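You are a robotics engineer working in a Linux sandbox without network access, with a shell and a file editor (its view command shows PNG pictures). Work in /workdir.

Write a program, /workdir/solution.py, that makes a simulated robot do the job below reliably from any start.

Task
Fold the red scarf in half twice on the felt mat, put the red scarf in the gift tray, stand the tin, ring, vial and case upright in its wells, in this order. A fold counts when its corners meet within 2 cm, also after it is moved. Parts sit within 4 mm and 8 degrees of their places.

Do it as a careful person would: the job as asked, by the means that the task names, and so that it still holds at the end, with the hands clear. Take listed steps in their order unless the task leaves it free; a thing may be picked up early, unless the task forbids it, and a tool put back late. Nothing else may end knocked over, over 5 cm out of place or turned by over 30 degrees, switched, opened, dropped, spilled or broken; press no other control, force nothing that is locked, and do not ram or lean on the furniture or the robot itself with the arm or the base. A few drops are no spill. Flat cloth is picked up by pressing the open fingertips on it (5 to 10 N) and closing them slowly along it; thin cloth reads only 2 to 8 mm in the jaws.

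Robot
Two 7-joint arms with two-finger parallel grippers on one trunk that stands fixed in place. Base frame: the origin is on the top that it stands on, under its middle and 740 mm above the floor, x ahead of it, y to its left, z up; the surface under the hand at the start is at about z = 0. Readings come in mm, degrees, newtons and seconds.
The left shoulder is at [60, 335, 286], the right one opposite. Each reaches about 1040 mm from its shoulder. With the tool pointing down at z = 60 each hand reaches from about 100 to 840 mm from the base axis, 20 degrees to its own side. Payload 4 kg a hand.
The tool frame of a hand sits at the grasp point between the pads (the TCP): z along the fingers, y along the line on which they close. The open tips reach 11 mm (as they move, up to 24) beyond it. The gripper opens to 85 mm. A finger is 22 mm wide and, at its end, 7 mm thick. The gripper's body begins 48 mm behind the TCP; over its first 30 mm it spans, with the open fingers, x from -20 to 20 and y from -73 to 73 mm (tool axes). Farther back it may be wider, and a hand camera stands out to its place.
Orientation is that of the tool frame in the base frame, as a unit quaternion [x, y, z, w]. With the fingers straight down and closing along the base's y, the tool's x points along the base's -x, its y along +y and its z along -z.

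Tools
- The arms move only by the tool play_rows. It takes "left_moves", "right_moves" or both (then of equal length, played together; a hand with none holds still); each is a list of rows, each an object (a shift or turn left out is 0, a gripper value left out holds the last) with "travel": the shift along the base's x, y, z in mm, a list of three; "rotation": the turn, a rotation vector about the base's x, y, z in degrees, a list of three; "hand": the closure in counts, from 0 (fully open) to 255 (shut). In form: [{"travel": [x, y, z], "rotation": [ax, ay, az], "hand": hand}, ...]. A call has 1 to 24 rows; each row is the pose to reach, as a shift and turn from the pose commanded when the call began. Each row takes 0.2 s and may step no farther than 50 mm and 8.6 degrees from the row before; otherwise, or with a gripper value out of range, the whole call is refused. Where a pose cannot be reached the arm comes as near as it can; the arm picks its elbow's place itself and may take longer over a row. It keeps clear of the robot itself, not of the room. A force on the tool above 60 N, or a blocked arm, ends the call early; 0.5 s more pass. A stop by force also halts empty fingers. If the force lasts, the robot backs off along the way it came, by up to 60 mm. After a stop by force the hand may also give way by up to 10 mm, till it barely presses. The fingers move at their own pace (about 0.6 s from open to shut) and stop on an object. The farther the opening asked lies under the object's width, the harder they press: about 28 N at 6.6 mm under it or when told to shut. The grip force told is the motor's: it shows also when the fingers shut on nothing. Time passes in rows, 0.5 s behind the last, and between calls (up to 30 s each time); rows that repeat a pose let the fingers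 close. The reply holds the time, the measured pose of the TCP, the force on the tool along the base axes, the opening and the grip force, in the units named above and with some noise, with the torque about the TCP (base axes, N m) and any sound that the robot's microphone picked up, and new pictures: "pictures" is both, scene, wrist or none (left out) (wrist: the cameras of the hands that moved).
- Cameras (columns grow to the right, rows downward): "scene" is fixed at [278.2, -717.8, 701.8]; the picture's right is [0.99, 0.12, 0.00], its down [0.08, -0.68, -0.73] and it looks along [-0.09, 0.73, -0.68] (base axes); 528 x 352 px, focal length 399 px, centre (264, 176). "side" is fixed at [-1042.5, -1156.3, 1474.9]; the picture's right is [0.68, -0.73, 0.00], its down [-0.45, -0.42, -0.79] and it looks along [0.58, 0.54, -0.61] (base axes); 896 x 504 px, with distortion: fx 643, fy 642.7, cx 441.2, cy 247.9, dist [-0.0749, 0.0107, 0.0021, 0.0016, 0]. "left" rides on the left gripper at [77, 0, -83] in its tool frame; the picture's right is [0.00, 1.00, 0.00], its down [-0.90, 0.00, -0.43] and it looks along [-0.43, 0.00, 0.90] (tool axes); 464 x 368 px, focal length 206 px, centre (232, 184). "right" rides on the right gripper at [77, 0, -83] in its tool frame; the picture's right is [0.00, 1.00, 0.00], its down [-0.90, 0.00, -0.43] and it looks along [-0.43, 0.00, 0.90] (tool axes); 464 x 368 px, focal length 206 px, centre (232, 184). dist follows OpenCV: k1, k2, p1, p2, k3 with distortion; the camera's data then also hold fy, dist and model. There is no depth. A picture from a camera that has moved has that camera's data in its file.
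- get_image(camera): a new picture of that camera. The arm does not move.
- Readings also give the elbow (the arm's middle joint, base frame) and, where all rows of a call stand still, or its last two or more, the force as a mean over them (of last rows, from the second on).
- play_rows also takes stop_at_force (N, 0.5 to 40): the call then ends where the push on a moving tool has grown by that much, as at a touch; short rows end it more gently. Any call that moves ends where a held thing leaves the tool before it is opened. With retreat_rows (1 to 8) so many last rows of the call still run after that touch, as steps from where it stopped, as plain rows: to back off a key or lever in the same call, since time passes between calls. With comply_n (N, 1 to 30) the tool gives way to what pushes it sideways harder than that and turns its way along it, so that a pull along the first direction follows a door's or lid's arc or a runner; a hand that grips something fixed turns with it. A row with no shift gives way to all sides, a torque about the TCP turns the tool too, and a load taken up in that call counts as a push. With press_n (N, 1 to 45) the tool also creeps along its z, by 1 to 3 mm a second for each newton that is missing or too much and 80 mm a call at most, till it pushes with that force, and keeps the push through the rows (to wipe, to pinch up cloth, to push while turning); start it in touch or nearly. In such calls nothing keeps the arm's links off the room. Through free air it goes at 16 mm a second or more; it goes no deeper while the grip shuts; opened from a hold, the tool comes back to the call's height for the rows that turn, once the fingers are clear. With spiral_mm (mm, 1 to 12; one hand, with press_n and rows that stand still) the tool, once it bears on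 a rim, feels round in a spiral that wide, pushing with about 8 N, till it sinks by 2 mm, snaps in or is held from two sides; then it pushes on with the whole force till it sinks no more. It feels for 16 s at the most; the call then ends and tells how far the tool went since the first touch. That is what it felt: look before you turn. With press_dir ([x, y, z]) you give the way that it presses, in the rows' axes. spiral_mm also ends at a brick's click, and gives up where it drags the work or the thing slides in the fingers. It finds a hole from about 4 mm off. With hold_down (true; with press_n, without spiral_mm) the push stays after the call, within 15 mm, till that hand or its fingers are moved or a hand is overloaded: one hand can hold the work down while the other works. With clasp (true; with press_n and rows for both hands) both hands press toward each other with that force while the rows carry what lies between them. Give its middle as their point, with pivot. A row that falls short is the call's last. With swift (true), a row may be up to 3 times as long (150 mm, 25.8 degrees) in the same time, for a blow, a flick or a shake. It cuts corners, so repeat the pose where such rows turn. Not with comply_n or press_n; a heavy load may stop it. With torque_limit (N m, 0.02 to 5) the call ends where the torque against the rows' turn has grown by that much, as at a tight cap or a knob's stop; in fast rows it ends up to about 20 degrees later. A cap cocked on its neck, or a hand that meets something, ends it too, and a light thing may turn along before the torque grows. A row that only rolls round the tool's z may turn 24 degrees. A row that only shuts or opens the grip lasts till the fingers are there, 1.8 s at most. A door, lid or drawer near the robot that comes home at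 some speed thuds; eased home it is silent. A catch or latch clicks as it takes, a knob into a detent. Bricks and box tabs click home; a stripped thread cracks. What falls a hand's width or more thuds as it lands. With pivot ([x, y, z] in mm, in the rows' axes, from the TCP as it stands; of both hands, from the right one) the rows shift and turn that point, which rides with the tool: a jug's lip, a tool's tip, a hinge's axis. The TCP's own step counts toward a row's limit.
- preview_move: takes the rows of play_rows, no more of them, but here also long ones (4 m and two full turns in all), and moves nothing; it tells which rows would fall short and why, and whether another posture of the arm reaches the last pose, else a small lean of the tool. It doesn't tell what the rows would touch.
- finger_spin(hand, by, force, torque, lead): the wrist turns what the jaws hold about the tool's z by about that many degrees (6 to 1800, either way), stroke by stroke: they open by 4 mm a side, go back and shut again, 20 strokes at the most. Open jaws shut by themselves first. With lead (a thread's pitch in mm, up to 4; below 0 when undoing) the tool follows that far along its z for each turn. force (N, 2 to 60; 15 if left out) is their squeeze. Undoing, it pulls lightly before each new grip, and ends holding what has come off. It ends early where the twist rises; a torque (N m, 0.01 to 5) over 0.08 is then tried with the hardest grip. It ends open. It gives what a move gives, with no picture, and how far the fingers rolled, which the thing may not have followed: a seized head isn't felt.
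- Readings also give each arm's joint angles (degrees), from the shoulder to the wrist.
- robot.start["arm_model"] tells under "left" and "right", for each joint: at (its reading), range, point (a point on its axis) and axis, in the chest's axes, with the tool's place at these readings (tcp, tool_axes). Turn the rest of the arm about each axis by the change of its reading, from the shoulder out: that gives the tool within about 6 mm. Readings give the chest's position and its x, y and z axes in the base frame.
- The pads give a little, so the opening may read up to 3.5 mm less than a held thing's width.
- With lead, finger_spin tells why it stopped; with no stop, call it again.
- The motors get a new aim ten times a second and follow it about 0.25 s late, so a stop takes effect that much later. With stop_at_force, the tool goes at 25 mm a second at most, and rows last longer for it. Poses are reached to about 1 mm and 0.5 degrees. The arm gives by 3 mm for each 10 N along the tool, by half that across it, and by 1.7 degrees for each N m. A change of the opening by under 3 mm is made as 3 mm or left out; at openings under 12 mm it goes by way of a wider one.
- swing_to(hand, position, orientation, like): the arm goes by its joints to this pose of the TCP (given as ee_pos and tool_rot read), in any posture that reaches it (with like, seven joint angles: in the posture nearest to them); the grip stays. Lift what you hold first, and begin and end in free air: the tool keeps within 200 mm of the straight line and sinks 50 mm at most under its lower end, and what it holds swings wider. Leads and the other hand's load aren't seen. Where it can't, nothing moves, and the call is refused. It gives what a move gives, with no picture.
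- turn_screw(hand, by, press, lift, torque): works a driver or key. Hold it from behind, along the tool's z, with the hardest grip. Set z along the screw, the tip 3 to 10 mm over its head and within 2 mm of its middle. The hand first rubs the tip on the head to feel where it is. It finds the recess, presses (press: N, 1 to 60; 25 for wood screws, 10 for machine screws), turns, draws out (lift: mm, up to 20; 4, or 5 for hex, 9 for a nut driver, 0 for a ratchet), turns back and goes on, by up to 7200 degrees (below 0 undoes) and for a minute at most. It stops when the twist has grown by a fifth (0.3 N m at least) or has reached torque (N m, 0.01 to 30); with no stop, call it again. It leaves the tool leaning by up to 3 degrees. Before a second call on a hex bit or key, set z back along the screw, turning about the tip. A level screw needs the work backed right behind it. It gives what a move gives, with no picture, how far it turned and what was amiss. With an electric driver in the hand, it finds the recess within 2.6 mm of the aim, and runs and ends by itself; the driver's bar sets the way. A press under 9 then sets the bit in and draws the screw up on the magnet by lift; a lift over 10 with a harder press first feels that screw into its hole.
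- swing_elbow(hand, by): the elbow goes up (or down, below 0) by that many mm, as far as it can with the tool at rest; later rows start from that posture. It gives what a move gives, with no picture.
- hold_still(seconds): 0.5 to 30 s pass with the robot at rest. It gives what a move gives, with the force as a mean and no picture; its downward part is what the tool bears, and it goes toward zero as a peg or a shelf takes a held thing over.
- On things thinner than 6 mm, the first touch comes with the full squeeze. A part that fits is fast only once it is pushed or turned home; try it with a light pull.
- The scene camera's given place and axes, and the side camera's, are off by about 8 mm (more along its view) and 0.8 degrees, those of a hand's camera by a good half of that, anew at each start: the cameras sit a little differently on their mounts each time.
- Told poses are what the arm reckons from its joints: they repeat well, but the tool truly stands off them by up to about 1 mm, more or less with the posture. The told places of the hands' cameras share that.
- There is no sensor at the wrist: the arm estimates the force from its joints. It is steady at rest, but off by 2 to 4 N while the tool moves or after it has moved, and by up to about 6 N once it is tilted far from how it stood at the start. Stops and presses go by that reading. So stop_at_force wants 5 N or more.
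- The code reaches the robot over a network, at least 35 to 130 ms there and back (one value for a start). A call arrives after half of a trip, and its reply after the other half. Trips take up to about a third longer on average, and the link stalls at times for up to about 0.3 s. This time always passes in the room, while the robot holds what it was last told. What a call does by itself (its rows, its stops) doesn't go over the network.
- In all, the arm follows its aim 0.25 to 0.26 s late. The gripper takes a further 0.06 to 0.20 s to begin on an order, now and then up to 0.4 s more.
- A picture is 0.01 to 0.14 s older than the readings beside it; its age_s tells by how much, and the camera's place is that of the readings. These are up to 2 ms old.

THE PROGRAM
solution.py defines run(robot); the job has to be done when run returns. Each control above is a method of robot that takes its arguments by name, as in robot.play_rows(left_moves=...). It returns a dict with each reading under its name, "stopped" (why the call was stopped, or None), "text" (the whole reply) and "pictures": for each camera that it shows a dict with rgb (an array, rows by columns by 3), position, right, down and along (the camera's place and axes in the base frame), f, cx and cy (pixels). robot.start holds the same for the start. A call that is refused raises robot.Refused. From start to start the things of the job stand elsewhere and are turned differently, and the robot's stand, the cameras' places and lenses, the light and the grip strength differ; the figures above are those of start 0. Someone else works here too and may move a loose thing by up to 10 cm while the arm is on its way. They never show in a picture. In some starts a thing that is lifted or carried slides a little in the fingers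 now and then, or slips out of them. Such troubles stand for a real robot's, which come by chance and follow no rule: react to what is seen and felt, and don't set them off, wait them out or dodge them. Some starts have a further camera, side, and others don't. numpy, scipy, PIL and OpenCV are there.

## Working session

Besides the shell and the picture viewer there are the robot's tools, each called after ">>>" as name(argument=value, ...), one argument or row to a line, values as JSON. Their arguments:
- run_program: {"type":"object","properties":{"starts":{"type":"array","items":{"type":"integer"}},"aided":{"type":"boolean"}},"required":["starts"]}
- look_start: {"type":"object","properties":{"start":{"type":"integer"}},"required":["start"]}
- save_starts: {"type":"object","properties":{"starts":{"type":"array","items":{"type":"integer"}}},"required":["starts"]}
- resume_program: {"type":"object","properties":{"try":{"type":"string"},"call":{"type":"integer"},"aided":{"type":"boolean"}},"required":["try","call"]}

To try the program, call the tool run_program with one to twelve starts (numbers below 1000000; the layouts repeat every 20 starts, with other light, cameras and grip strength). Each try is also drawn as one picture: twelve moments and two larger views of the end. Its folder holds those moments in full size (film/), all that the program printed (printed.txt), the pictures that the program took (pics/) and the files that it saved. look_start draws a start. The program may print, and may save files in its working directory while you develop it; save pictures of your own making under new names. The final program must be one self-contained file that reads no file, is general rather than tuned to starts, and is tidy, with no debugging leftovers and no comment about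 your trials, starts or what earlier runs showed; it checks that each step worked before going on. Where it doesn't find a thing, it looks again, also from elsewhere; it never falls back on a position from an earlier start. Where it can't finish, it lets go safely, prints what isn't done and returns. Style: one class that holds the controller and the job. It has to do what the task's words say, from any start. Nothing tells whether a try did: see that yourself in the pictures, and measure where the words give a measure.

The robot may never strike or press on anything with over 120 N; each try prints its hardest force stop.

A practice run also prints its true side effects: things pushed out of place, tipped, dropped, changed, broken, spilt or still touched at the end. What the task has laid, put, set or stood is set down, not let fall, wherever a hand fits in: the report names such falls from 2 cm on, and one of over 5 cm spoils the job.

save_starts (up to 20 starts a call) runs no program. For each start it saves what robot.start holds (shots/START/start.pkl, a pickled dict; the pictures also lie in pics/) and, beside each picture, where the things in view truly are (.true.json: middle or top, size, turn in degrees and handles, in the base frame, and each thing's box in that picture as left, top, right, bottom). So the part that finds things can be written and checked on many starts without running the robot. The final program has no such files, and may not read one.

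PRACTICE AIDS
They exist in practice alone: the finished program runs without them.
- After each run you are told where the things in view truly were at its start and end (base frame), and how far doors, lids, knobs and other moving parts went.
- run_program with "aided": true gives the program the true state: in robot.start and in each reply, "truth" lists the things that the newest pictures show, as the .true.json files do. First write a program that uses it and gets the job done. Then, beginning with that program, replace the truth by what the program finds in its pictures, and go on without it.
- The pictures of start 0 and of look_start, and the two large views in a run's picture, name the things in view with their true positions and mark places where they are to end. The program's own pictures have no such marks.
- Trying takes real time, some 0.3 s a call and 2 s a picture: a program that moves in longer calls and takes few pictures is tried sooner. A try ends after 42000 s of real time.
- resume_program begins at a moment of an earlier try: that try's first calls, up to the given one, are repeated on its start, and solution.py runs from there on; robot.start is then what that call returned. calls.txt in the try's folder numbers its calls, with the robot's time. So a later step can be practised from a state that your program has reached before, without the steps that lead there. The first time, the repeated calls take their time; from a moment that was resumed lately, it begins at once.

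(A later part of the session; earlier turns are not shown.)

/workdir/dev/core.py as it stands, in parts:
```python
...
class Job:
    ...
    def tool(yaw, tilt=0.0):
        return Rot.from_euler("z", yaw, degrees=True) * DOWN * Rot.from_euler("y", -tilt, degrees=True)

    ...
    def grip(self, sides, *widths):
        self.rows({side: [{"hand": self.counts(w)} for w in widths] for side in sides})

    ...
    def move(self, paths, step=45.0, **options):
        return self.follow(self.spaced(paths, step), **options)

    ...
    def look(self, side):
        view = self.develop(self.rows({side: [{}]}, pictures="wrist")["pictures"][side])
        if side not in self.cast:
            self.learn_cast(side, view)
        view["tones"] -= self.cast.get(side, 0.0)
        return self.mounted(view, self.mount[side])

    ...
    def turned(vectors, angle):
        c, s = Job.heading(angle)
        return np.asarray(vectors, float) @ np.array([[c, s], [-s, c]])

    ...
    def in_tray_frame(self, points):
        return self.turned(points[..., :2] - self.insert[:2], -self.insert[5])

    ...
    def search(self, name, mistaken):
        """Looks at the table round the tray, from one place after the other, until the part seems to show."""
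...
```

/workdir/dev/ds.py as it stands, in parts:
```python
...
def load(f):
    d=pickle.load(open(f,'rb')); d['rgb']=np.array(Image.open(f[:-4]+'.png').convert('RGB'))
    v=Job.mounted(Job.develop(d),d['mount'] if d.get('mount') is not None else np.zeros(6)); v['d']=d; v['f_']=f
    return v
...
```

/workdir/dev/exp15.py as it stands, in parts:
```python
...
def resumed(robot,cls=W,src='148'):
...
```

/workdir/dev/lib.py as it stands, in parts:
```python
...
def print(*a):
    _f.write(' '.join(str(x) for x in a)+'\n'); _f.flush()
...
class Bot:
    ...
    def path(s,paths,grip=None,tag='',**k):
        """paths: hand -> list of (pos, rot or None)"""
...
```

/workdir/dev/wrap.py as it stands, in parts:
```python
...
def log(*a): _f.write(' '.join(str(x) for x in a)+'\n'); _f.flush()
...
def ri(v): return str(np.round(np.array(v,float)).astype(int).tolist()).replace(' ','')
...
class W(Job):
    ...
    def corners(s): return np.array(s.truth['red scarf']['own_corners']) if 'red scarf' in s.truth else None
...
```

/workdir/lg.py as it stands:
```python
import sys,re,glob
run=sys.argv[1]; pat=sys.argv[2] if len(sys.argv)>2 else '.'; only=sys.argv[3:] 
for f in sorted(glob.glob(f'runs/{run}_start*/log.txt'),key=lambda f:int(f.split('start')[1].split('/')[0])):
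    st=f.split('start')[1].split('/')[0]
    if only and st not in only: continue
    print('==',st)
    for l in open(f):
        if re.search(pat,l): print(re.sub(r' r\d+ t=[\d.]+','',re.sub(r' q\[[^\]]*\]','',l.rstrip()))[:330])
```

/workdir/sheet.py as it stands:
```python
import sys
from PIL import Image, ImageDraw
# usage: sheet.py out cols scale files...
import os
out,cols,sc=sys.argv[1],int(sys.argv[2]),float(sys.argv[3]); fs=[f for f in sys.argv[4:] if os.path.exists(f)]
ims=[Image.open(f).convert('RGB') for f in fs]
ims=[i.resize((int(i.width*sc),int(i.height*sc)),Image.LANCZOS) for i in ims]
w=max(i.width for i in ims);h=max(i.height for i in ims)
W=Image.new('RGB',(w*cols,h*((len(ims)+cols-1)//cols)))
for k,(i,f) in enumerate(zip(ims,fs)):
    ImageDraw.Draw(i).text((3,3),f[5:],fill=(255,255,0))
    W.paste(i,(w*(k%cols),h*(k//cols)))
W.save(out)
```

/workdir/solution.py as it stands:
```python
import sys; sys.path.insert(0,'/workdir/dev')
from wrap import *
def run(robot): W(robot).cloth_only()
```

```bash
cd /workdir && ls runs/174_start63 runs/174_start63/film | head -60; grep -n -E "release|stow_scarf" runs/174_start63/log.txt | cut -c1-420
```

```text
runs/174_start63:
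calls.txt
film
film.png
log.txt
pics
printed.txt
solution.py
v007_survey_left.pkl
v007_survey_left.png
v008_survey_right.pkl
v008_survey_right.png
v011_study_scarf_left.pkl
v011_study_scarf_left.png
v013_study_scarf_left.pkl
v013_study_scarf_left.png
v015_study_scarf_left.pkl
v015_study_scarf_left.png
v017_study_scarf_left.pkl
v017_study_scarf_left.png
v020_study_scarf_right.pkl
v020_study_scarf_right.png
v022_study_scarf_right.pkl
v022_study_scarf_right.png
v024_study_scarf_right.pkl
v024_study_scarf_right.png
v026_study_scarf_right.pkl
v026_study_scarf_right.png
v034_ridge_left.pkl
v034_ridge_left.png
v035_ridge_right.pkl
v035_ridge_right.png
v044_outline_from_right.pkl
v044_outline_from_right.png
v054_outline_from_right.pkl
v054_outline_from_right.png
v062_raise_edge_right.pkl
v062_raise_edge_right.png
v076_stow_scarf_right.pkl
v076_stow_scarf_right.png

runs/174_start63/film:
00_0s.png
01_14s.png
02_28s.png
03_48s.png
04_61s.png
05_75s.png
06_90s.png
07_101s.png
08_122s.png
09_145s.png
10_164s.png
11_177s.png
77:[65 stow_scarf ] r35 t=150.1 l[348.6,217.9,223.0] F[2,-2,2] w2.1 g34 q[19,-6,-10,134,14,33,-120] r[468.1,197.5,223.9] F[-2,0,1] w2.1 g29 q[45,58,-21,29,12,93,-65] S[[495,195,215],[488,194,212],[493,193,221],[489,194,221]] top223 op0.09
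78:[66 stow_scarf ] r47 t=154.4 l[359.5,14.2,221.0] F[-1,-2,2] w2.1 g35 q[40,14,8,112,-29,46,-14] r[360.1,-106.8,222.8] F[0,2,1] w2.1 g29 q[28,13,-6,109,-4,55,-121] S[[361,-134,214],[360,-126,211],[360,-131,220],[360,-127,220]] top221 op0.08
79:[67 stow_scarf ] r13 t=155.8 l[360.0,14.2,221.8] F[0,-1,1] w2.1 g35 q[40,14,8,111,-29,46,-14] r[360.2,-106.4,222.8] F[0,1,1] w2.1 g29 q[28,13,-6,109,-4,55,-122]
80:[68 stow_scarf ] r33 t=159.3 l[231.8,15.0,37.4] F[-1,-2,1] w2.1 g34 q[19,43,-44,141,-47,-21,-2] r[231.8,-106.5,39.5] F[0,2,0] w2.1 g29 q[49,28,-3,142,8,4,-150] S[[233,-134,31],[231,-126,28],[231,-131,37],[232,-127,37]] top40 op0.18
82:[69 release ] r16 t=160.9 l[232.2,15.7,37.4] F[-1,0,1] w26.0 g0 q[19,43,-44,141,-46,-21,-2] S[[232,-134,31],[231,-126,28],[231,-131,37],[231,-127,37]] top43 op0.18
85:[72 release ] r7 t=165.9 r[226.7,-115.6,37.1] F[1,0,1] w22.1 g0 q[49,28,-2,144,8,2,-150] S[[223,-142,35],[218,-132,30],[216,-135,39],[217,-132,39]] top41 op0.19
88:[75 stow_scarf ] r3 t=176.6 r[293.6,-49.6,219.1] F[-1,0,2] w84.8 g0 q[14,20,-47,107,16,60,-67]
89:[76 stow_scarf ] r1 t=177.4 r[293.5,-49.6,219.4] F[-1,1,2] w84.8 g0 q[14,19,-47,107,16,60,-67]
```

```bash
cd /workdir && python3 - <<'E'
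import pickle,glob,numpy as np,cv2,sys
sys.path.insert(0,'dev')
from PIL import Image
ims=[]
for st in (61,62,63,64,65,66,74,76):
    f=sorted(glob.glob(f'runs/174_start{st}/v*_stow_scarf_right.png'))[-1]
    p=pickle.load(open(f[:-3]+'pkl','rb')); im=cv2.imread(f)
    C=np.array(p['truth']['red scarf']['own_corners'])
    A=np.array([p[k] for k in('right','down','along')]).T
    L=(C-p['position'])@A; px=p['f']*L[:,:2]/L[:,2:]+[p['cx'],p['cy']]
    c=px.mean(0).astype(int); S=4
    im=cv2.copyMakeBorder(im,60,60,60,60,0)[c[1]+60-50:c[1]+60+40,c[0]+60-50:c[0]+60+40]
    im=cv2.resize(im,None,fx=S,fy=S,interpolation=cv2.INTER_CUBIC)
    for i,q in enumerate(px): cv2.putText(im,str(i),tuple(((q-c+50)*S).astype(int)),0,.5,(0,255,255),1)
    cv2.putText(im,str(st),(5,20),0,.7,(255,255,255),2); ims.append(im)
cv2.imwrite('/tmp/a.png',np.vstack([np.hstack(ims[:4]),np.hstack(ims[4:])]))
E
```

```text
(no output)
```

View /tmp/a.png

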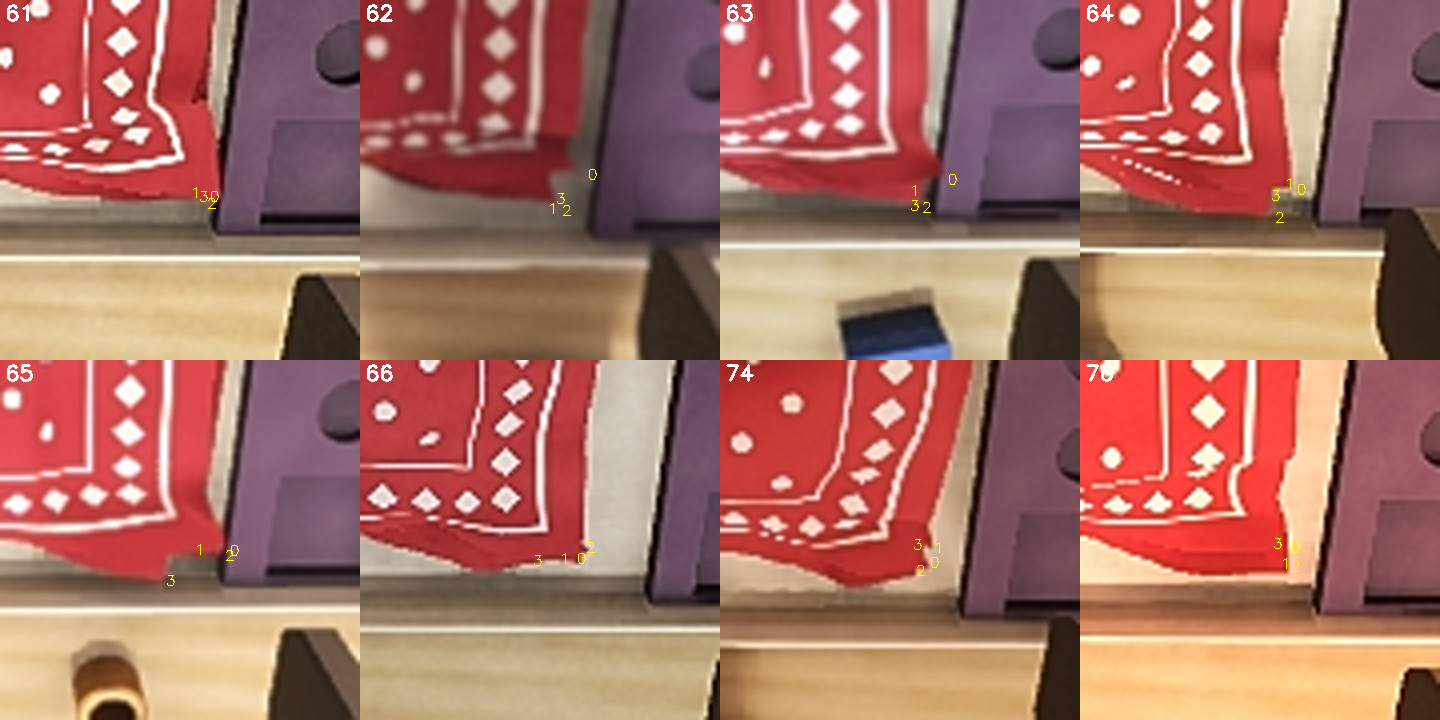

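View /workdir/runs/174_start63/film/11_177s.png

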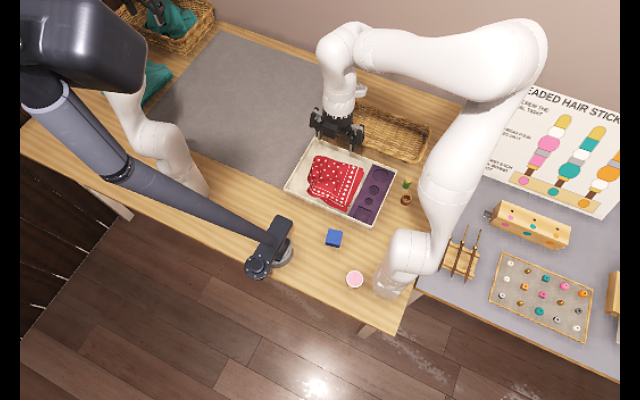

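```bash
cd /workdir && cat dev/exp15.py | head -50; for s in 62 63 64 65; do grep -E " stow_scarf \]" runs/174_start$s/log.txt | sed -n 4p | cut -c1-60; done
```

```text
from wrap import *
import glob
RUN=int(re.findall(r'/(\d+)_start',os.getcwd())[-1])
def resumed(robot,cls=W,src='148'):
    base=pickle.load(open('/workdir/shots/0/start.pkl','rb'))
    class R:
        def __getattr__(s,k): return getattr(robot,k)
    r=R(); r.start={**base,**robot.start}; s=cls(r)
    for h in SIDES:
        d=pickle.load(open(sorted(glob.glob(f'/workdir/runs/{src}_start{START}/v*ridge_{h}.pkl'))[0],'rb')); s.mount[h]=d['mount']; s.insert=d['insert']
    s.scarf={h:np.array([s.insert[0]+108,s.insert[1]+537,0.]) for h in SIDES}
    v=re.findall(r'R var (\S+) (\S+)',open(f'/workdir/runs/{src}_start{START}/log.txt').read())[0]; s.strength=dict(zip(SIDES,map(float,v)))
    s.rows({'right':[{}]},pictures='scene'); return s
def stow(s):
    try: s.stow_scarf(s.corners()[:,:2].mean(0),0.)
    except RuntimeError as e: s.let_go()
[67 stow_scarf ] r32 t=153.2 l[229.5,-187.0,36.9] F[0,-3,1] 
[68 stow_scarf ] r33 t=159.3 l[231.8,15.0,37.4] F[-1,-2,1] w
[68 stow_scarf ] r38 t=149.1 l[226.6,-284.4,36.7] F[1,-3,1] 
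[67 stow_scarf ] r14 t=151.3 l[361.1,10.7,222.0] F[0,1,0] w1
```

```bash
cd /workdir && cat > dev/exp16.py <<'E'
from exp15 import *
def go(s,h,W,step=14.,**k):
    a=s.insert[5]; s.move({h:[s.pos(h)+np.r_[s.turned([x,y],a),z] for x,y,z in W]},step=step,**k)
def tips(s,name):
    C=s.corners(); D=max(np.linalg.norm(C[i]-C[j]) for i in range(4) for j in range(i))
    log('R',name,ri(np.c_[s.in_tray_frame(C)-[0,BAY],C[:,2]]),'max',round(D))
def at(s,x,y,z): return np.r_[s.insert[:2]+s.turned([x,y+BAY],s.insert[5]),z]
def v2(s):
    tips(s,'laid')
    s.grip(SIDES,12,22); tips(s,'open')
    s.move({h:[s.pos(h)-s.ori(h).apply(UP)*45] for h in SIDES},step=12.); tips(s,'up')
    go(s,'left',[(30,60,80)],40.)
    rot=s.tool(90+s.insert[5]); P=lambda x,y,z:(at(s,x,y,z+24),rot)
    s.move({'right':[P(-30,-74,50)]},grip=0.)
    s.move({'right':[P(-35,-74,13),P(-60,-76,10),P(-88,-78,10)]},step=12.); tips(s,'stroked')
    go(s,'right',[(0,0,60)]); tips(s,'left')
    s.look('right')
def run(robot):
    s=resumed(robot,src='174'); globals()[open('/tmp/variant').read().strip()](s)
E
echo v2 > /tmp/variant; printf "import sys; sys.path.insert(0,'/workdir/dev')\nfrom exp16 import *\n" > solution.py
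```

```text
(no output)
```

>>> resume_program(
  try="174_start63",
  call=68,
  aided=true,
)

```text
start 63: the program ran to its end; ended at 170 s after 8 calls; force stops 0; side effects: none; picture: runs/175_start63/film.png
truly, at the start (base frame, mm): red scarf middle [400.0, 353.0, 3.0], its own corners [[220.0, 533.0, 3.0], [220.0, 173.0, 3.0], [580.0, 173.0, 3.0], [580.0, 533.0, 3.0]], 100% lying open; felt mat top [460.0, 373.0, 3.0], turned 90.0 degrees; gift tray top [292.0, -38.0, 4.0], turned 90.0 degrees; hair pin tin middle [21.0, -241.0, 13.0], turned 1.0 degrees; wooden scarf ring middle [322.0, -288.0, 13.0], turned 91.0 degrees; glitter vial middle [374.0, -270.0, 21.0], turned -58.0 degrees; brooch case middle [108.0, -138.0, 15.0], turned 102.0 degrees; small wicker basket middle [523.0, -125.0, 20.0], turned -90.0 degrees; gift tray middle [292.0, -78.0, 15.0], turned -90.0 degrees; bare hair stick middle [232.0, -447.0, 22.0], turned -90.0 degrees
truly, at the end (base frame, mm): red scarf middle [279.0, -45.0, 12.0], its own corners [[206.0, -132.0, 17.0], [204.0, -122.0, 9.0], [199.0, -126.0, 9.0], [200.0, -122.0, 11.0]], 20% lying open; felt mat top [460.0, 373.0, 3.0], turned 90.0 degrees; gift tray top [292.0, -38.0, 4.0], turned 90.0 degrees; hair pin tin middle [21.0, -241.0, 13.0], turned 1.0 degrees; wooden scarf ring middle [322.0, -288.0, 13.0], turned 91.0 degrees; glitter vial middle [374.0, -270.0, 21.0], turned -58.0 degrees; brooch case middle [108.0, -138.0, 15.0], turned 102.0 degrees; gift tray middle [292.0, -78.0, 15.0], turned -90.0 degrees; small wicker basket middle [523.0, -125.0, 20.0], turned -90.0 degrees; bare hair stick middle [232.0, -447.0, 22.0], turned -90.0 degrees; bare hair stick middle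 [232.0, -485.0, 22.0], turned -90.0 degrees; stick rest middle [210.0, -485.0, 11.0], turned -90.0 degrees; bare hair stick middle [232.0, -523.0, 22.0], turned -90.0 degrees
```

>>> resume_program(
  try="174_start64",
  call=68,
  aided=true,
)

```text
start 64: the program ran to its end; ended at 160 s after 8 calls; force stops 0; side effects: none; picture: runs/176_start64/film.png
truly, at the start (base frame, mm): red scarf middle [400.0, 53.0, 3.0], its own corners [[220.0, 233.0, 3.0], [220.0, -127.0, 3.0], [580.0, -127.0, 3.0], [580.0, 233.0, 3.0]], 100% lying open; felt mat top [460.0, 73.0, 3.0], turned 90.0 degrees; gift tray top [292.0, -338.0, 4.0], turned 90.0 degrees; hair pin tin middle [565.0, -610.0, 13.0], turned 148.0 degrees; wooden scarf ring middle [143.0, -638.0, 13.0], turned 179.0 degrees; glitter vial middle [202.0, -559.0, 21.0], turned -104.0 degrees; brooch case middle [487.0, -625.0, 15.0], turned 161.0 degrees; bare hair stick middle [232.0, -747.0, 22.0], turned -90.0 degrees; bare hair stick middle [232.0, -785.0, 22.0], turned -90.0 degrees; small wicker basket middle [498.0, -391.0, 20.0], turned -91.0 degrees; gift tray middle [292.0, -378.0, 15.0], turned -90.0 degrees; stick rest middle [210.0, -785.0, 11.0], turned -90.0 degrees; bare hair stick middle [232.0, -823.0, 22.0], turned -90.0 degrees; hair stick pattern card middle [619.0, -945.0, 133.0], turned -90.0 degrees; pearl bead middle [260.0, -930.0, 11.0], turned -90.0 degrees
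truly, at the end (base frame, mm): red scarf middle [276.0, -344.0, 14.0], its own corners [[213.0, -429.0, 26.0], [203.0, -429.0, 6.0], [203.0, -421.0, 29.0], [211.0, -420.0, 26.0]], 20% lying open; felt mat top [460.0, 73.0, 3.0], turned 90.0 degrees; gift tray top [292.0, -338.0, 4.0], turned 90.0 degrees; hair pin tin middle [565.0, -610.0, 13.0], turned 148.0 degrees; wooden scarf ring middle [143.0, -638.0, 13.0], turned 179.0 degrees; glitter vial middle [202.0, -559.0, 21.0], turned -104.0 degrees; brooch case middle [487.0, -625.0, 15.0], turned 161.0 degrees; gift tray middle [292.0, -378.0, 15.0], turned -90.0 degrees; small wicker basket middle [498.0, -391.0, 20.0], turned -91.0 degrees; bare hair stick middle [232.0, -747.0, 22.0], turned -90.0 degrees; bare hair stick middle [232.0, -785.0, 22.0], turned -90.0 degrees; stick rest middle [210.0, -785.0, 11.0], turned -90.0 degrees; bare hair stick middle [232.0, -823.0, 22.0], turned -90.0 degrees
```

```bash
cd /workdir && for r in 175 176; do python3 lg.py $r '^R'; done
```

```text
== 63
R laid [[-60,-97,31],[-61,-89,28],[-61,-93,37],[-61,-89,37]] max 10
R open [[-64,-97,35],[-70,-85,31],[-72,-88,41],[-71,-86,39]] max 14
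R up [[-72,-95,33],[-84,-85,19],[-89,-89,26],[-87,-85,25]] max 21
R stroked [[-88,-94,10],[-88,-85,4],[-93,-89,4],[-93,-84,6]] max 11
R left [[-86,-95,17],[-88,-85,9],[-93,-89,9],[-92,-85,11]] max 13
== 64
R laid [[-58,-95,30],[-66,-95,28],[-58,-90,40],[-59,-87,31]] max 15
R open [[-62,-94,31],[-70,-91,32],[-65,-82,43],[-64,-84,34]] max 17
R up [[-78,-91,26],[-88,-91,6],[-88,-83,29],[-80,-82,26]] max 24
R stroked [[-78,-91,26],[-88,-91,6],[-88,-83,29],[-80,-82,26]] max 24
R left [[-78,-91,26],[-88,-91,6],[-88,-83,29],[-80,-82,26]] max 24
```

```bash
cd /workdir && cut -c1-330 runs/176_start64/log.txt | tail -9; grep -E " stow_scarf \]" runs/174_start6[4692]/log.txt | grep -E "r\[2[0-9]{2}\.[0-9],-[0-9.]+,(3|4)[0-9]\." | cut -c1-220
```

```text
[3 v2 ] r7 t=153.3 l[220.1,-268.0,78.3] F[1,0,-1] w22.1 g0 q[79,43,4,95,1,19,-76] r[236.7,-423.8,82.5] F[0,-2,-1] w22.1 g0 q[-50,22,-12,138,-6,33,-47] S[[213,-429,26],[203,-429,6],[203,-421,29],[211,-420,26]] top44 op0.2
R up [[-78,-91,26],[-88,-91,6],[-88,-83,29],[-80,-82,26]] max 24
[4 go ] r2 t=154.6 l[249.4,-207.3,158.0] F[1,0,0] w22.1 g0 q[72,30,1,102,1,25,-70]
[5 v2 ] r2 t=157.4 r[261.3,-411.5,73.4] F[-1,-1,0] w0.0 g21 q[-53,23,-39,145,42,22,-113]
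[6 v2 ] r1 t=158.2 r[261.1,-411.1,71.8] F[-1,0,0] w0.0 g21 q[-60,28,-50,145,54,27,-127] right hand out of reach, approached as far as the arm can: row 1 (row 1: joint 4 at its end (1 is at the shoulder); short by 7.0 mm and 0.0 degrees)
R stroked [[-78,-91,26],[-88,-91,6],[-88,-83,29],[-80,-82,26]] max 24
[7 go ] r2 t=159.7 r[261.6,-411.6,131.8] F[-1,0,0] w0.0 g22 q[-82,20,-73,139,32,39,-106]
R left [[-78,-91,26],[-88,-91,6],[-88,-83,29],[-80,-82,26]] max 24
[8 v2 ] r1 t=160.4 r[261.5,-411.5,131.5] F[-1,0,0] w0.0 g22 q[-82,20,-73,139,32,39,-106]
runs/174_start62/log.txt:[67 stow_scarf ] r32 t=153.2 l[229.5,-187.0,36.9] F[0,-3,1] w2.1 g39 q[72,41,0,112,13,4,-83] r[238.6,-306.4,38.4] F[0,4,0] w2.1 g38 q[-1,30,0,142,-13,22,-77] S[[233,-336,16],[232,-324,23],[235,-3
runs/174_start64/log.txt:[68 stow_scarf ] r38 t=149.1 l[226.6,-284.4,36.7] F[1,-3,1] w2.0 g28 q[79,48,4,92,1,16,-76] r[232.8,-411.6,38.3] F[-1,3,1] w2.0 g22 q[-48,31,-12,142,-6,20,-48] S[[232,-433,30],[225,-433,28],[233,
runs/174_start66/log.txt:[81 stow_scarf ] r41 t=178.1 l[234.0,-397.5,37.2] F[0,-1,0] w2.0 g21 q[67,63,-13,58,0,40,-72] r[228.8,-496.6,39.2] F[-1,0,2] w2.0 g21 q[-73,31,-19,142,-5,13,-28] S[[230,-512,31],[230,-510,23],[23
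```

```bash
cd /workdir && ls runs/174_start66/*.png | tail -7 && python3 sheet.py /tmp/a.png 3 1 $(ls runs/174_start66/v*outline_from_right.png | sed -n 2,3p) $(ls runs/174_start66/v*raise_edge_right.png) $(ls runs/174_start65/v*outline_from_right.png) ; grep -E "raise_edge \]" runs/174_start66/log.txt | head -8 | cut -c1-200
```

```text
runs/174_start66/v034_ridge_right.png
runs/174_start66/v043_outline_from_right.png
runs/174_start66/v053_outline_from_right.png
runs/174_start66/v061_raise_edge_right.png
runs/174_start66/v067_outline_from_right.png
runs/174_start66/v075_raise_edge_right.png
runs/174_start66/v086_stow_scarf_right.png
[54 raise_edge ] r4 t=119.0 r[466.2,-250.8,129.9] F[0,1,-1] w85.2 g0 q[-18,33,-31,105,8,49,-84]
[55 raise_edge ] r5 t=122.0 l[317.3,-105.6,94.0] F[-1,0,-1] w61.6 g0 q[50,41,-15,91,13,50,-160]
[56 raise_edge ] r9 t=124.2 l[315.2,-106.6,24.1] F[0,0,1] w61.6 g0 q[54,47,-9,94,11,40,-158] S[[475,-121,4],[471,-108,3],[472,-115,4],[469,-119,4]] top25 op0.25
[57 raise_edge ] r8 t=125.6 l[317.2,-106.9,21.7] F[0,1,7] w63.2 g2 q[54,47,-9,94,11,40,-158]
[58 raise_edge ] r17 t=127.6 l[342.8,-107.9,28.8] F[-4,2,9] w5.2 g0 q[51,48,-9,90,10,43,-155] S[[472,-125,4],[471,-108,3],[472,-115,4],[468,-119,4]] top36 op0.23
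[60 raise_edge ] r31 t=131.7 l[370.7,-78.8,114.5] F[-1,-1,-1] w2.0 g20 q[45,34,-7,101,-1,35,-156] S[[452,-120,4],[472,-108,3],[472,-115,4],[443,-116,4]] top107 op0.22
[61 raise_edge ] r7 t=132.5 r[465.7,-250.6,130.2] F[0,1,0] w85.2 g0 q[-18,33,-31,105,8,49,-85] S[[452,-120,4],[472,-108,3],[472,-115,4],[443,-116,4]] top106 op0.22
[62 raise_edge ] r27 t=135.9 l[343.7,-108.7,29.1] F[-1,0,4] w2.0 g20 q[54,48,-6,90,6,42,-152] S[[468,-128,3],[472,-108,3],[472,-115,4],[451,-124,4]] top34 op0.23
```

View /tmp/a.png

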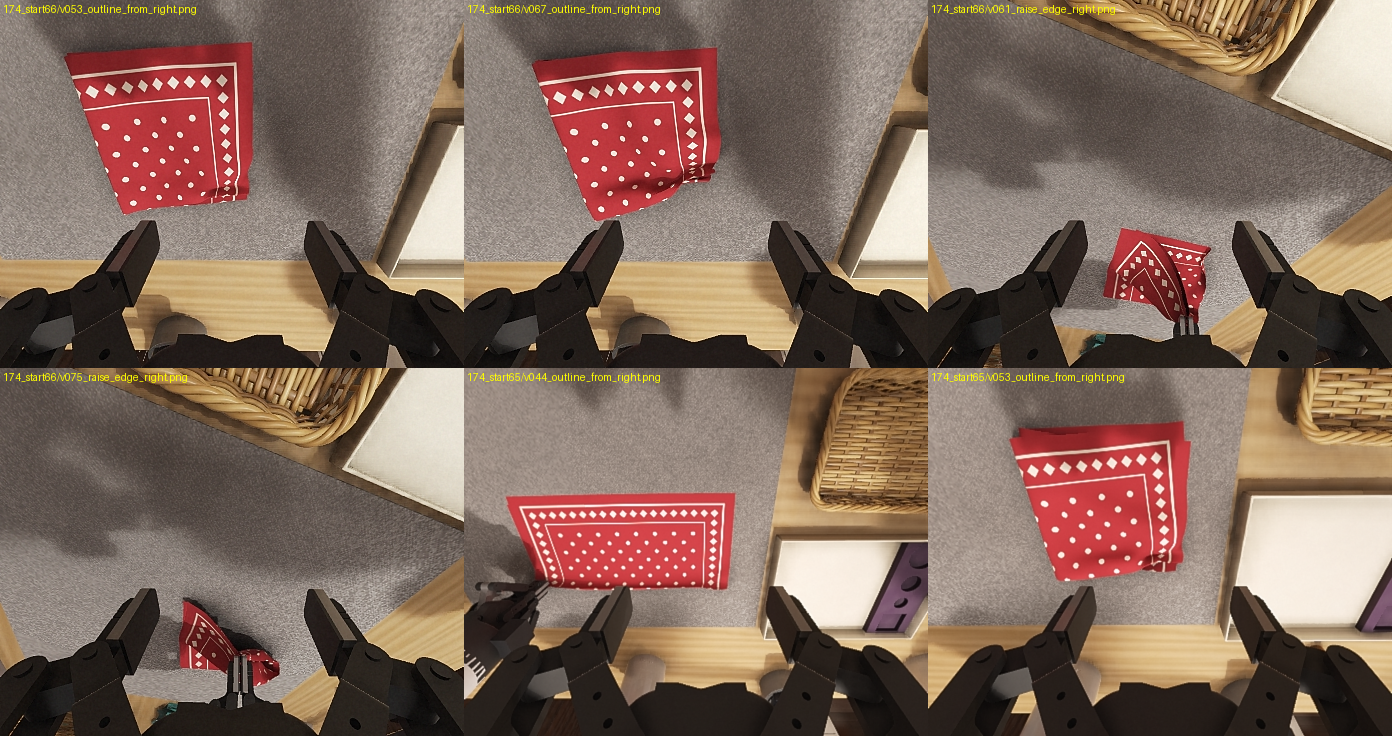

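```bash
cd /workdir && python3 - <<'E'
import glob,re,numpy as np
rows=[]
for f in sorted(glob.glob('runs/1[0-9][0-9]_start*/log.txt')):
    t=open(f).read()
    m=re.search(r'R lay1 (\S+) d (\S+) (\S+)',t); v=re.search(r'R var (\S+) (\S+)',t); p=re.search(r'R pinch \[(\S+), (\S+)\]',t)
    if not(m and v and p): continue
    rl=re.findall(r'R ridge left (\S+)',t); rr=re.findall(r'R ridge right (\S+)',t)
    sc=re.search(r'R scarf left (\S+)',t)
    C=eval(m[1]); 
    rows.append((f[5:].replace('_start','/').replace('/log.txt',''),np.round(eval(sc[1])[:2]).astype(int).tolist(),v[1],v[2],p[1],p[2],rl[-1],rr[-1],eval(m[2]),eval(m[3]),[c[0] for c in C]))
for r in sorted(rows,key=lambda r:r[9][0]): print(*r)
E
```

```text
148/61 [401, 353] 23.9 23.8 1.6 1.6 7.0 6.0 [-34, 2] [-44, 3] [117, 118, 162, 151]
174/65 [401, 353] 25.8 24.5 1.6 1.6 5.6 3.8 [-13, 3] [-18, 3] [145, 143, 161, 158]
148/70 [399, 353] 16.6 16.9 1.6 1.6 8.8 6.7 [-9, 3] [-14, 2] [149, 147, 161, 158]
174/67 [399, 353] 30.4 30.6 1.7 1.7 5.3 6.9 [-9, 2] [-14, 2] [152, 145, 159, 161]
109/46 [400, -46] 28.7 26.8 1.6 1.6 7.6 6.9 [-13, 3] [-12, 4] [147, 148, 160, 160]
148/60 [400, 353] 27.5 24.8 1.6 1.6 7.5 4.4 [-10, 5] [-12, 5] [146, 142, 154, 156]
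109/58 [349, 353] 32.3 32.0 1.6 1.6 10.6 7.2 [9, -2] [-11, -2] [151, 148, 159, 142]
148/65 [400, 354] 25.8 24.5 1.6 1.6 5.6 3.5 [-13, 5] [-11, 5] [145, 146, 157, 158]
173/60 [400, 353] 27.5 27.3 1.6 1.6 6.8 13.5 [-13, 6] [-10, 6] [144, 142, 152, 157]
174/63 [400, 354] 28.5 26.0 1.7 1.7 6.5 3.8 [-13, 4] [-10, 4] [149, 147, 157, 162]
148/67 [400, 353] 30.4 30.6 1.7 1.7 6.5 6.7 [-11, 5] [-9, 4] [149, 152, 161, 160]
173/78 [350, 354] 28.7 27.2 1.5 1.5 8.2 4.4 [-9, 5] [-7, 4] [148, 147, 154, 157]
109/51 [400, 53] 28.3 28.2 1.7 1.7 9.1 5.5 [-7, 4] [-6, 4] [148, 146, 152, 155]
148/66 [400, -47] 17.5 17.4 1.6 1.6 6.3 3.7 [-1, 2] [-6, 2] [159, 155, 161, 160]
173/72 [350, 3] 23.7 24.3 1.7 1.7 6.1 5.4 [-8, 3] [-6, 2] [149, 156, 162, 157]
109/42 [401, 153] 35.8 34.7 1.6 1.6 7.7 4.7 [-1, 3] [-5, 2] [158, 157, 162, 159]
148/63 [400, 354] 28.5 25.7 1.7 1.7 9.3 3.8 [-9, 8] [-5, 8] [147, 148, 153, 156]
173/61 [401, 353] 23.9 23.8 1.6 1.6 7.0 4.2 [-12, 7] [-5, 7] [144, 157, 162, 156]
173/65 [401, 353] 25.8 24.5 1.6 1.6 7.3 2.7 [-9, 6] [-4, 6] [146, 151, 155, 155]
173/75 [350, 3] 26.3 27.5 1.7 1.7 6.2 5.7 [-9, 4] [-4, 4] [149, 158, 162, 158]
174/73 [400, 52] 26.5 24.5 1.6 1.6 9.0 6.4 [-9, 4] [-4, 3] [150, 156, 160, 159]
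109/56 [399, 303] 22.0 22.6 1.6 1.6 5.8 4.4 [-6, 3] [-3, 3] [151, 158, 161, 157]
148/62 [400, 153] 31.8 30.0 1.6 1.6 7.1 5.4 [-9, 5] [-3, 5] [148, 144, 147, 157]
174/61 [401, 353] 23.9 23.8 1.6 1.6 6.6 3.4 [-10, 6] [-3, 6] [145, 157, 160, 155]
109/49 [350, -97] 22.9 22.1 1.6 1.6 7.5 3.7 [-10, 6] [-2, 6] [148, 159, 161, 158]
148/68 [400, 353] 26.6 22.6 1.7 1.7 6.4 4.9 [-12, 7] [-2, 7] [148, 158, 160, 160]
173/62 [400, 153] 31.8 30.0 1.6 1.6 6.3 4.7 [-10, 5] [-2, 5] [150, 160, 162, 160]
173/66 [400, -47] 17.5 17.4 1.6 1.6 5.1 4.3 [0, 3] [-2, 3] [160, 159, 161, 160]
173/69 [350, -96] 23.0 22.6 1.5 1.5 5.7 5.5 [-12, 6] [-2, 6] [150, 161, 163, 162]
174/66 [400, -47] 17.5 17.4 1.6 1.6 7.0 4.4 [-14, 7] [-2, 7] [149, 159, 161, 163]
109/41 [401, 353] 34.8 34.6 1.6 1.6 5.4 4.3 [-9, 6] [-1, 7] [147, 158, 159, 156]
109/44 [401, 54] 18.2 17.5 1.7 1.7 6.3 4.8 [-7, 6] [-1, 6] [147, 160, 161, 154]
109/52 [348, 3] 29.9 33.6 1.7 1.7 4.6 7.2 [-3, 4] [-1, 4] [159, 160, 161, 162]
148/64 [400, 53] 22.6 23.0 1.7 1.7 7.3 7.0 [-5, 4] [-1, 5] [154, 160, 161, 159]
173/64 [400, 53] 22.6 23.0 1.7 1.7 7.4 5.8 [-7, 6] [-1, 6] [148, 161, 162, 155]
173/71 [400, 53] 17.2 17.2 1.5 1.5 6.5 4.2 [-12, 6] [-1, 7] [147, 159, 160, 159]
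174/62 [400, 153] 31.8 31.0 1.6 1.6 8.3 4.4 [-7, 6] [-1, 5] [148, 160, 161, 155]
174/76 [400, 304] 19.5 20.1 1.6 1.6 6.7 4.7 [-11, 6] [-1, 6] [149, 162, 163, 160]
109/54 [401, 55] 26.1 27.1 1.5 1.5 20.0 5.0 [-7, 5] [0, 5] [147, 161, 161, 154]
148/71 [400, 53] 17.2 17.2 1.5 1.5 6.0 6.3 [-7, 5] [0, 5] [149, 160, 160, 156]
174/70 [399, 353] 16.6 16.9 1.6 1.6 6.3 4.1 [-12, 7] [0, 8] [152, 159, 159, 164]
148/69 [350, -96] 23.0 22.6 1.5 1.5 6.3 5.4 [-10, 7] [1, 7] [146, 162, 161, 156]
174/78 [350, 354] 28.7 27.2 1.5 1.5 5.9 3.3 [-12, 9] [1, 9] [147, 159, 158, 159]
109/55 [350, 3] 26.7 30.5 1.7 1.7 6.8 6.7 [-10, 8] [2, 8] [148, 161, 159, 158]
109/59 [350, 3] 31.2 27.9 1.7 1.7 6.8 6.5 [-8, 8] [2, 8] [149, 161, 159, 157]
174/64 [400, 53] 22.6 23.0 1.7 1.7 6.7 6.6 [-7, 8] [2, 7] [149, 160, 158, 156]
174/74 [400, 53] 29.3 29.4 1.5 1.5 6.0 6.8 [-10, 9] [2, 9] [146, 161, 159, 156]
```

```bash
cd /workdir && for r in 148_start61 174_start65 148_start70 174_start67 174_start63 174_start66 173_start66 174_start74; do echo $r; grep -E " fold_once \]" runs/$r/log.txt | grep " S\[" | tail -3 | sed -E 's/ q\[[^]]*\]//g; s/ F\[[^]]*\]//g; s/\[[0-9]+ fold_once \] r[0-9]+ t=[0-9.]+//; s/ g[0-9]+//g' | cut -c1-200; done
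```

```text
148_start61
 l[589.3,490.0,235.6] w1.6 r[590.9,165.3,235.1] w1.6 S[[563,511,56],[568,153,63],[595,149,54],[611,507,52]] top223 op0.12
 l[589.2,490.1,235.6] w1.6 r[590.4,165.4,235.8] w1.6 S[[560,510,56],[568,153,63],[598,149,55],[609,507,52]] top223 op0.12
 l[309.3,489.3,36.1] w1.6 r[310.8,165.6,35.5] w1.6 S[[427,511,3],[428,152,3],[472,149,3],[461,509,14]] top24 op0.49
174_start65
 l[589.6,489.7,231.0] w1.6 r[589.8,164.1,229.7] w1.6 S[[594,508,51],[559,160,57],[593,145,48],[615,503,46]] top224 op0.1
 l[588.7,489.0,231.4] w1.6 r[588.5,164.9,230.0] w1.6 S[[593,509,51],[535,163,63],[593,144,48],[603,502,45]] top223 op0.1
 l[310.2,490.5,36.2] w1.6 r[310.2,166.8,34.9] w1.6 S[[455,509,3],[453,149,3],[471,146,3],[468,506,3]] top24 op0.49
148_start70
 l[588.1,489.7,231.5] w1.6 r[587.8,164.9,229.7] w1.6 S[[602,511,50],[550,157,57],[602,149,47],[602,506,46]] top221 op0.1
 l[588.9,488.9,230.3] w1.6 r[588.7,164.0,229.5] w1.6 S[[603,510,49],[561,154,55],[605,147,48],[603,504,45]] top220 op0.1
 l[309.8,490.8,36.9] w1.6 r[308.9,166.1,35.3] w1.6 S[[459,510,3],[457,149,3],[471,147,3],[468,507,3]] top26 op0.48
174_start67
 l[590.1,490.3,231.7] w1.7 r[589.8,163.1,230.1] w1.7 S[[600,508,47],[560,156,56],[622,146,53],[620,505,47]] top226 op0.12
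 l[589.9,490.2,231.5] w1.7 r[589.9,162.9,229.9] w1.7 S[[593,508,46],[545,156,60],[604,146,50],[611,504,46]] top225 op0.1
 l[309.3,489.6,35.9] w1.7 r[309.8,165.6,36.5] w1.7 S[[462,506,3],[455,146,3],[469,144,3],[471,504,3]] top26 op0.49
174_start63
 l[589.3,490.9,232.8] w1.7 r[588.5,167.9,230.2] w1.7 S[[606,510,48],[544,163,57],[560,152,51],[610,506,48]] top224 op0.1
 l[589.2,490.9,232.7] w1.7 r[589.0,166.5,229.4] w1.7 S[[601,510,47],[547,160,56],[562,151,50],[607,506,47]] top223 op0.1
 l[309.9,491.8,35.9] w1.7 r[311.1,167.6,36.4] w1.7 S[[459,508,3],[457,148,3],[467,144,4],[472,504,3]] top26 op0.48
174_start66
 l[589.2,225.9,231.6] w1.6 r[589.4,-99.2,231.0] w1.6 S[[609,246,49],[585,-112,44],[611,-119,46],[610,240,46]] top220 op0.11
 l[588.7,225.7,231.7] w1.6 r[589.0,-99.7,231.5] w1.6 S[[599,245,48],[577,-114,45],[601,-120,45],[599,240,45]] top221 op0.08
 l[310.3,224.0,35.6] w1.6 r[310.4,-99.8,35.7] w1.6 S[[459,247,3],[469,-113,3],[471,-120,4],[473,240,3]] top25 op0.49
173_start66
 l[591.0,226.1,233.7] w1.6 r[590.3,-99.1,235.0] w1.6 S[[606,245,48],[584,-114,47],[598,-118,47],[607,242,49]] top222 op0.08
 l[590.4,225.3,233.9] w1.6 r[589.8,-99.5,235.4] w1.6 S[[595,244,47],[575,-114,48],[583,-119,48],[596,241,49]] top222 op0.08
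 l[309.9,225.0,36.4] w1.6 r[310.5,-99.4,36.5] w1.6 S[[470,244,3],[469,-116,3],[471,-119,4],[470,241,4]] top24 op0.49
174_start74
 l[589.5,262.5,232.0] w1.5 r[589.8,-62.8,231.2] w1.5 S[[603,285,49],[590,-74,43],[590,-83,48],[611,276,46]] top220 op0.1
 l[589.4,262.1,231.8] w1.5 r[589.3,-62.9,232.0] w1.5 S[[599,284,49],[576,-75,45],[576,-84,50],[599,275,44]] top220 op0.09
 l[309.9,261.8,36.7] w1.5 r[310.0,-62.4,35.5] w1.5 S[[456,288,3],[471,-72,3],[469,-81,4],[466,279,4]] top25 op0.49
```

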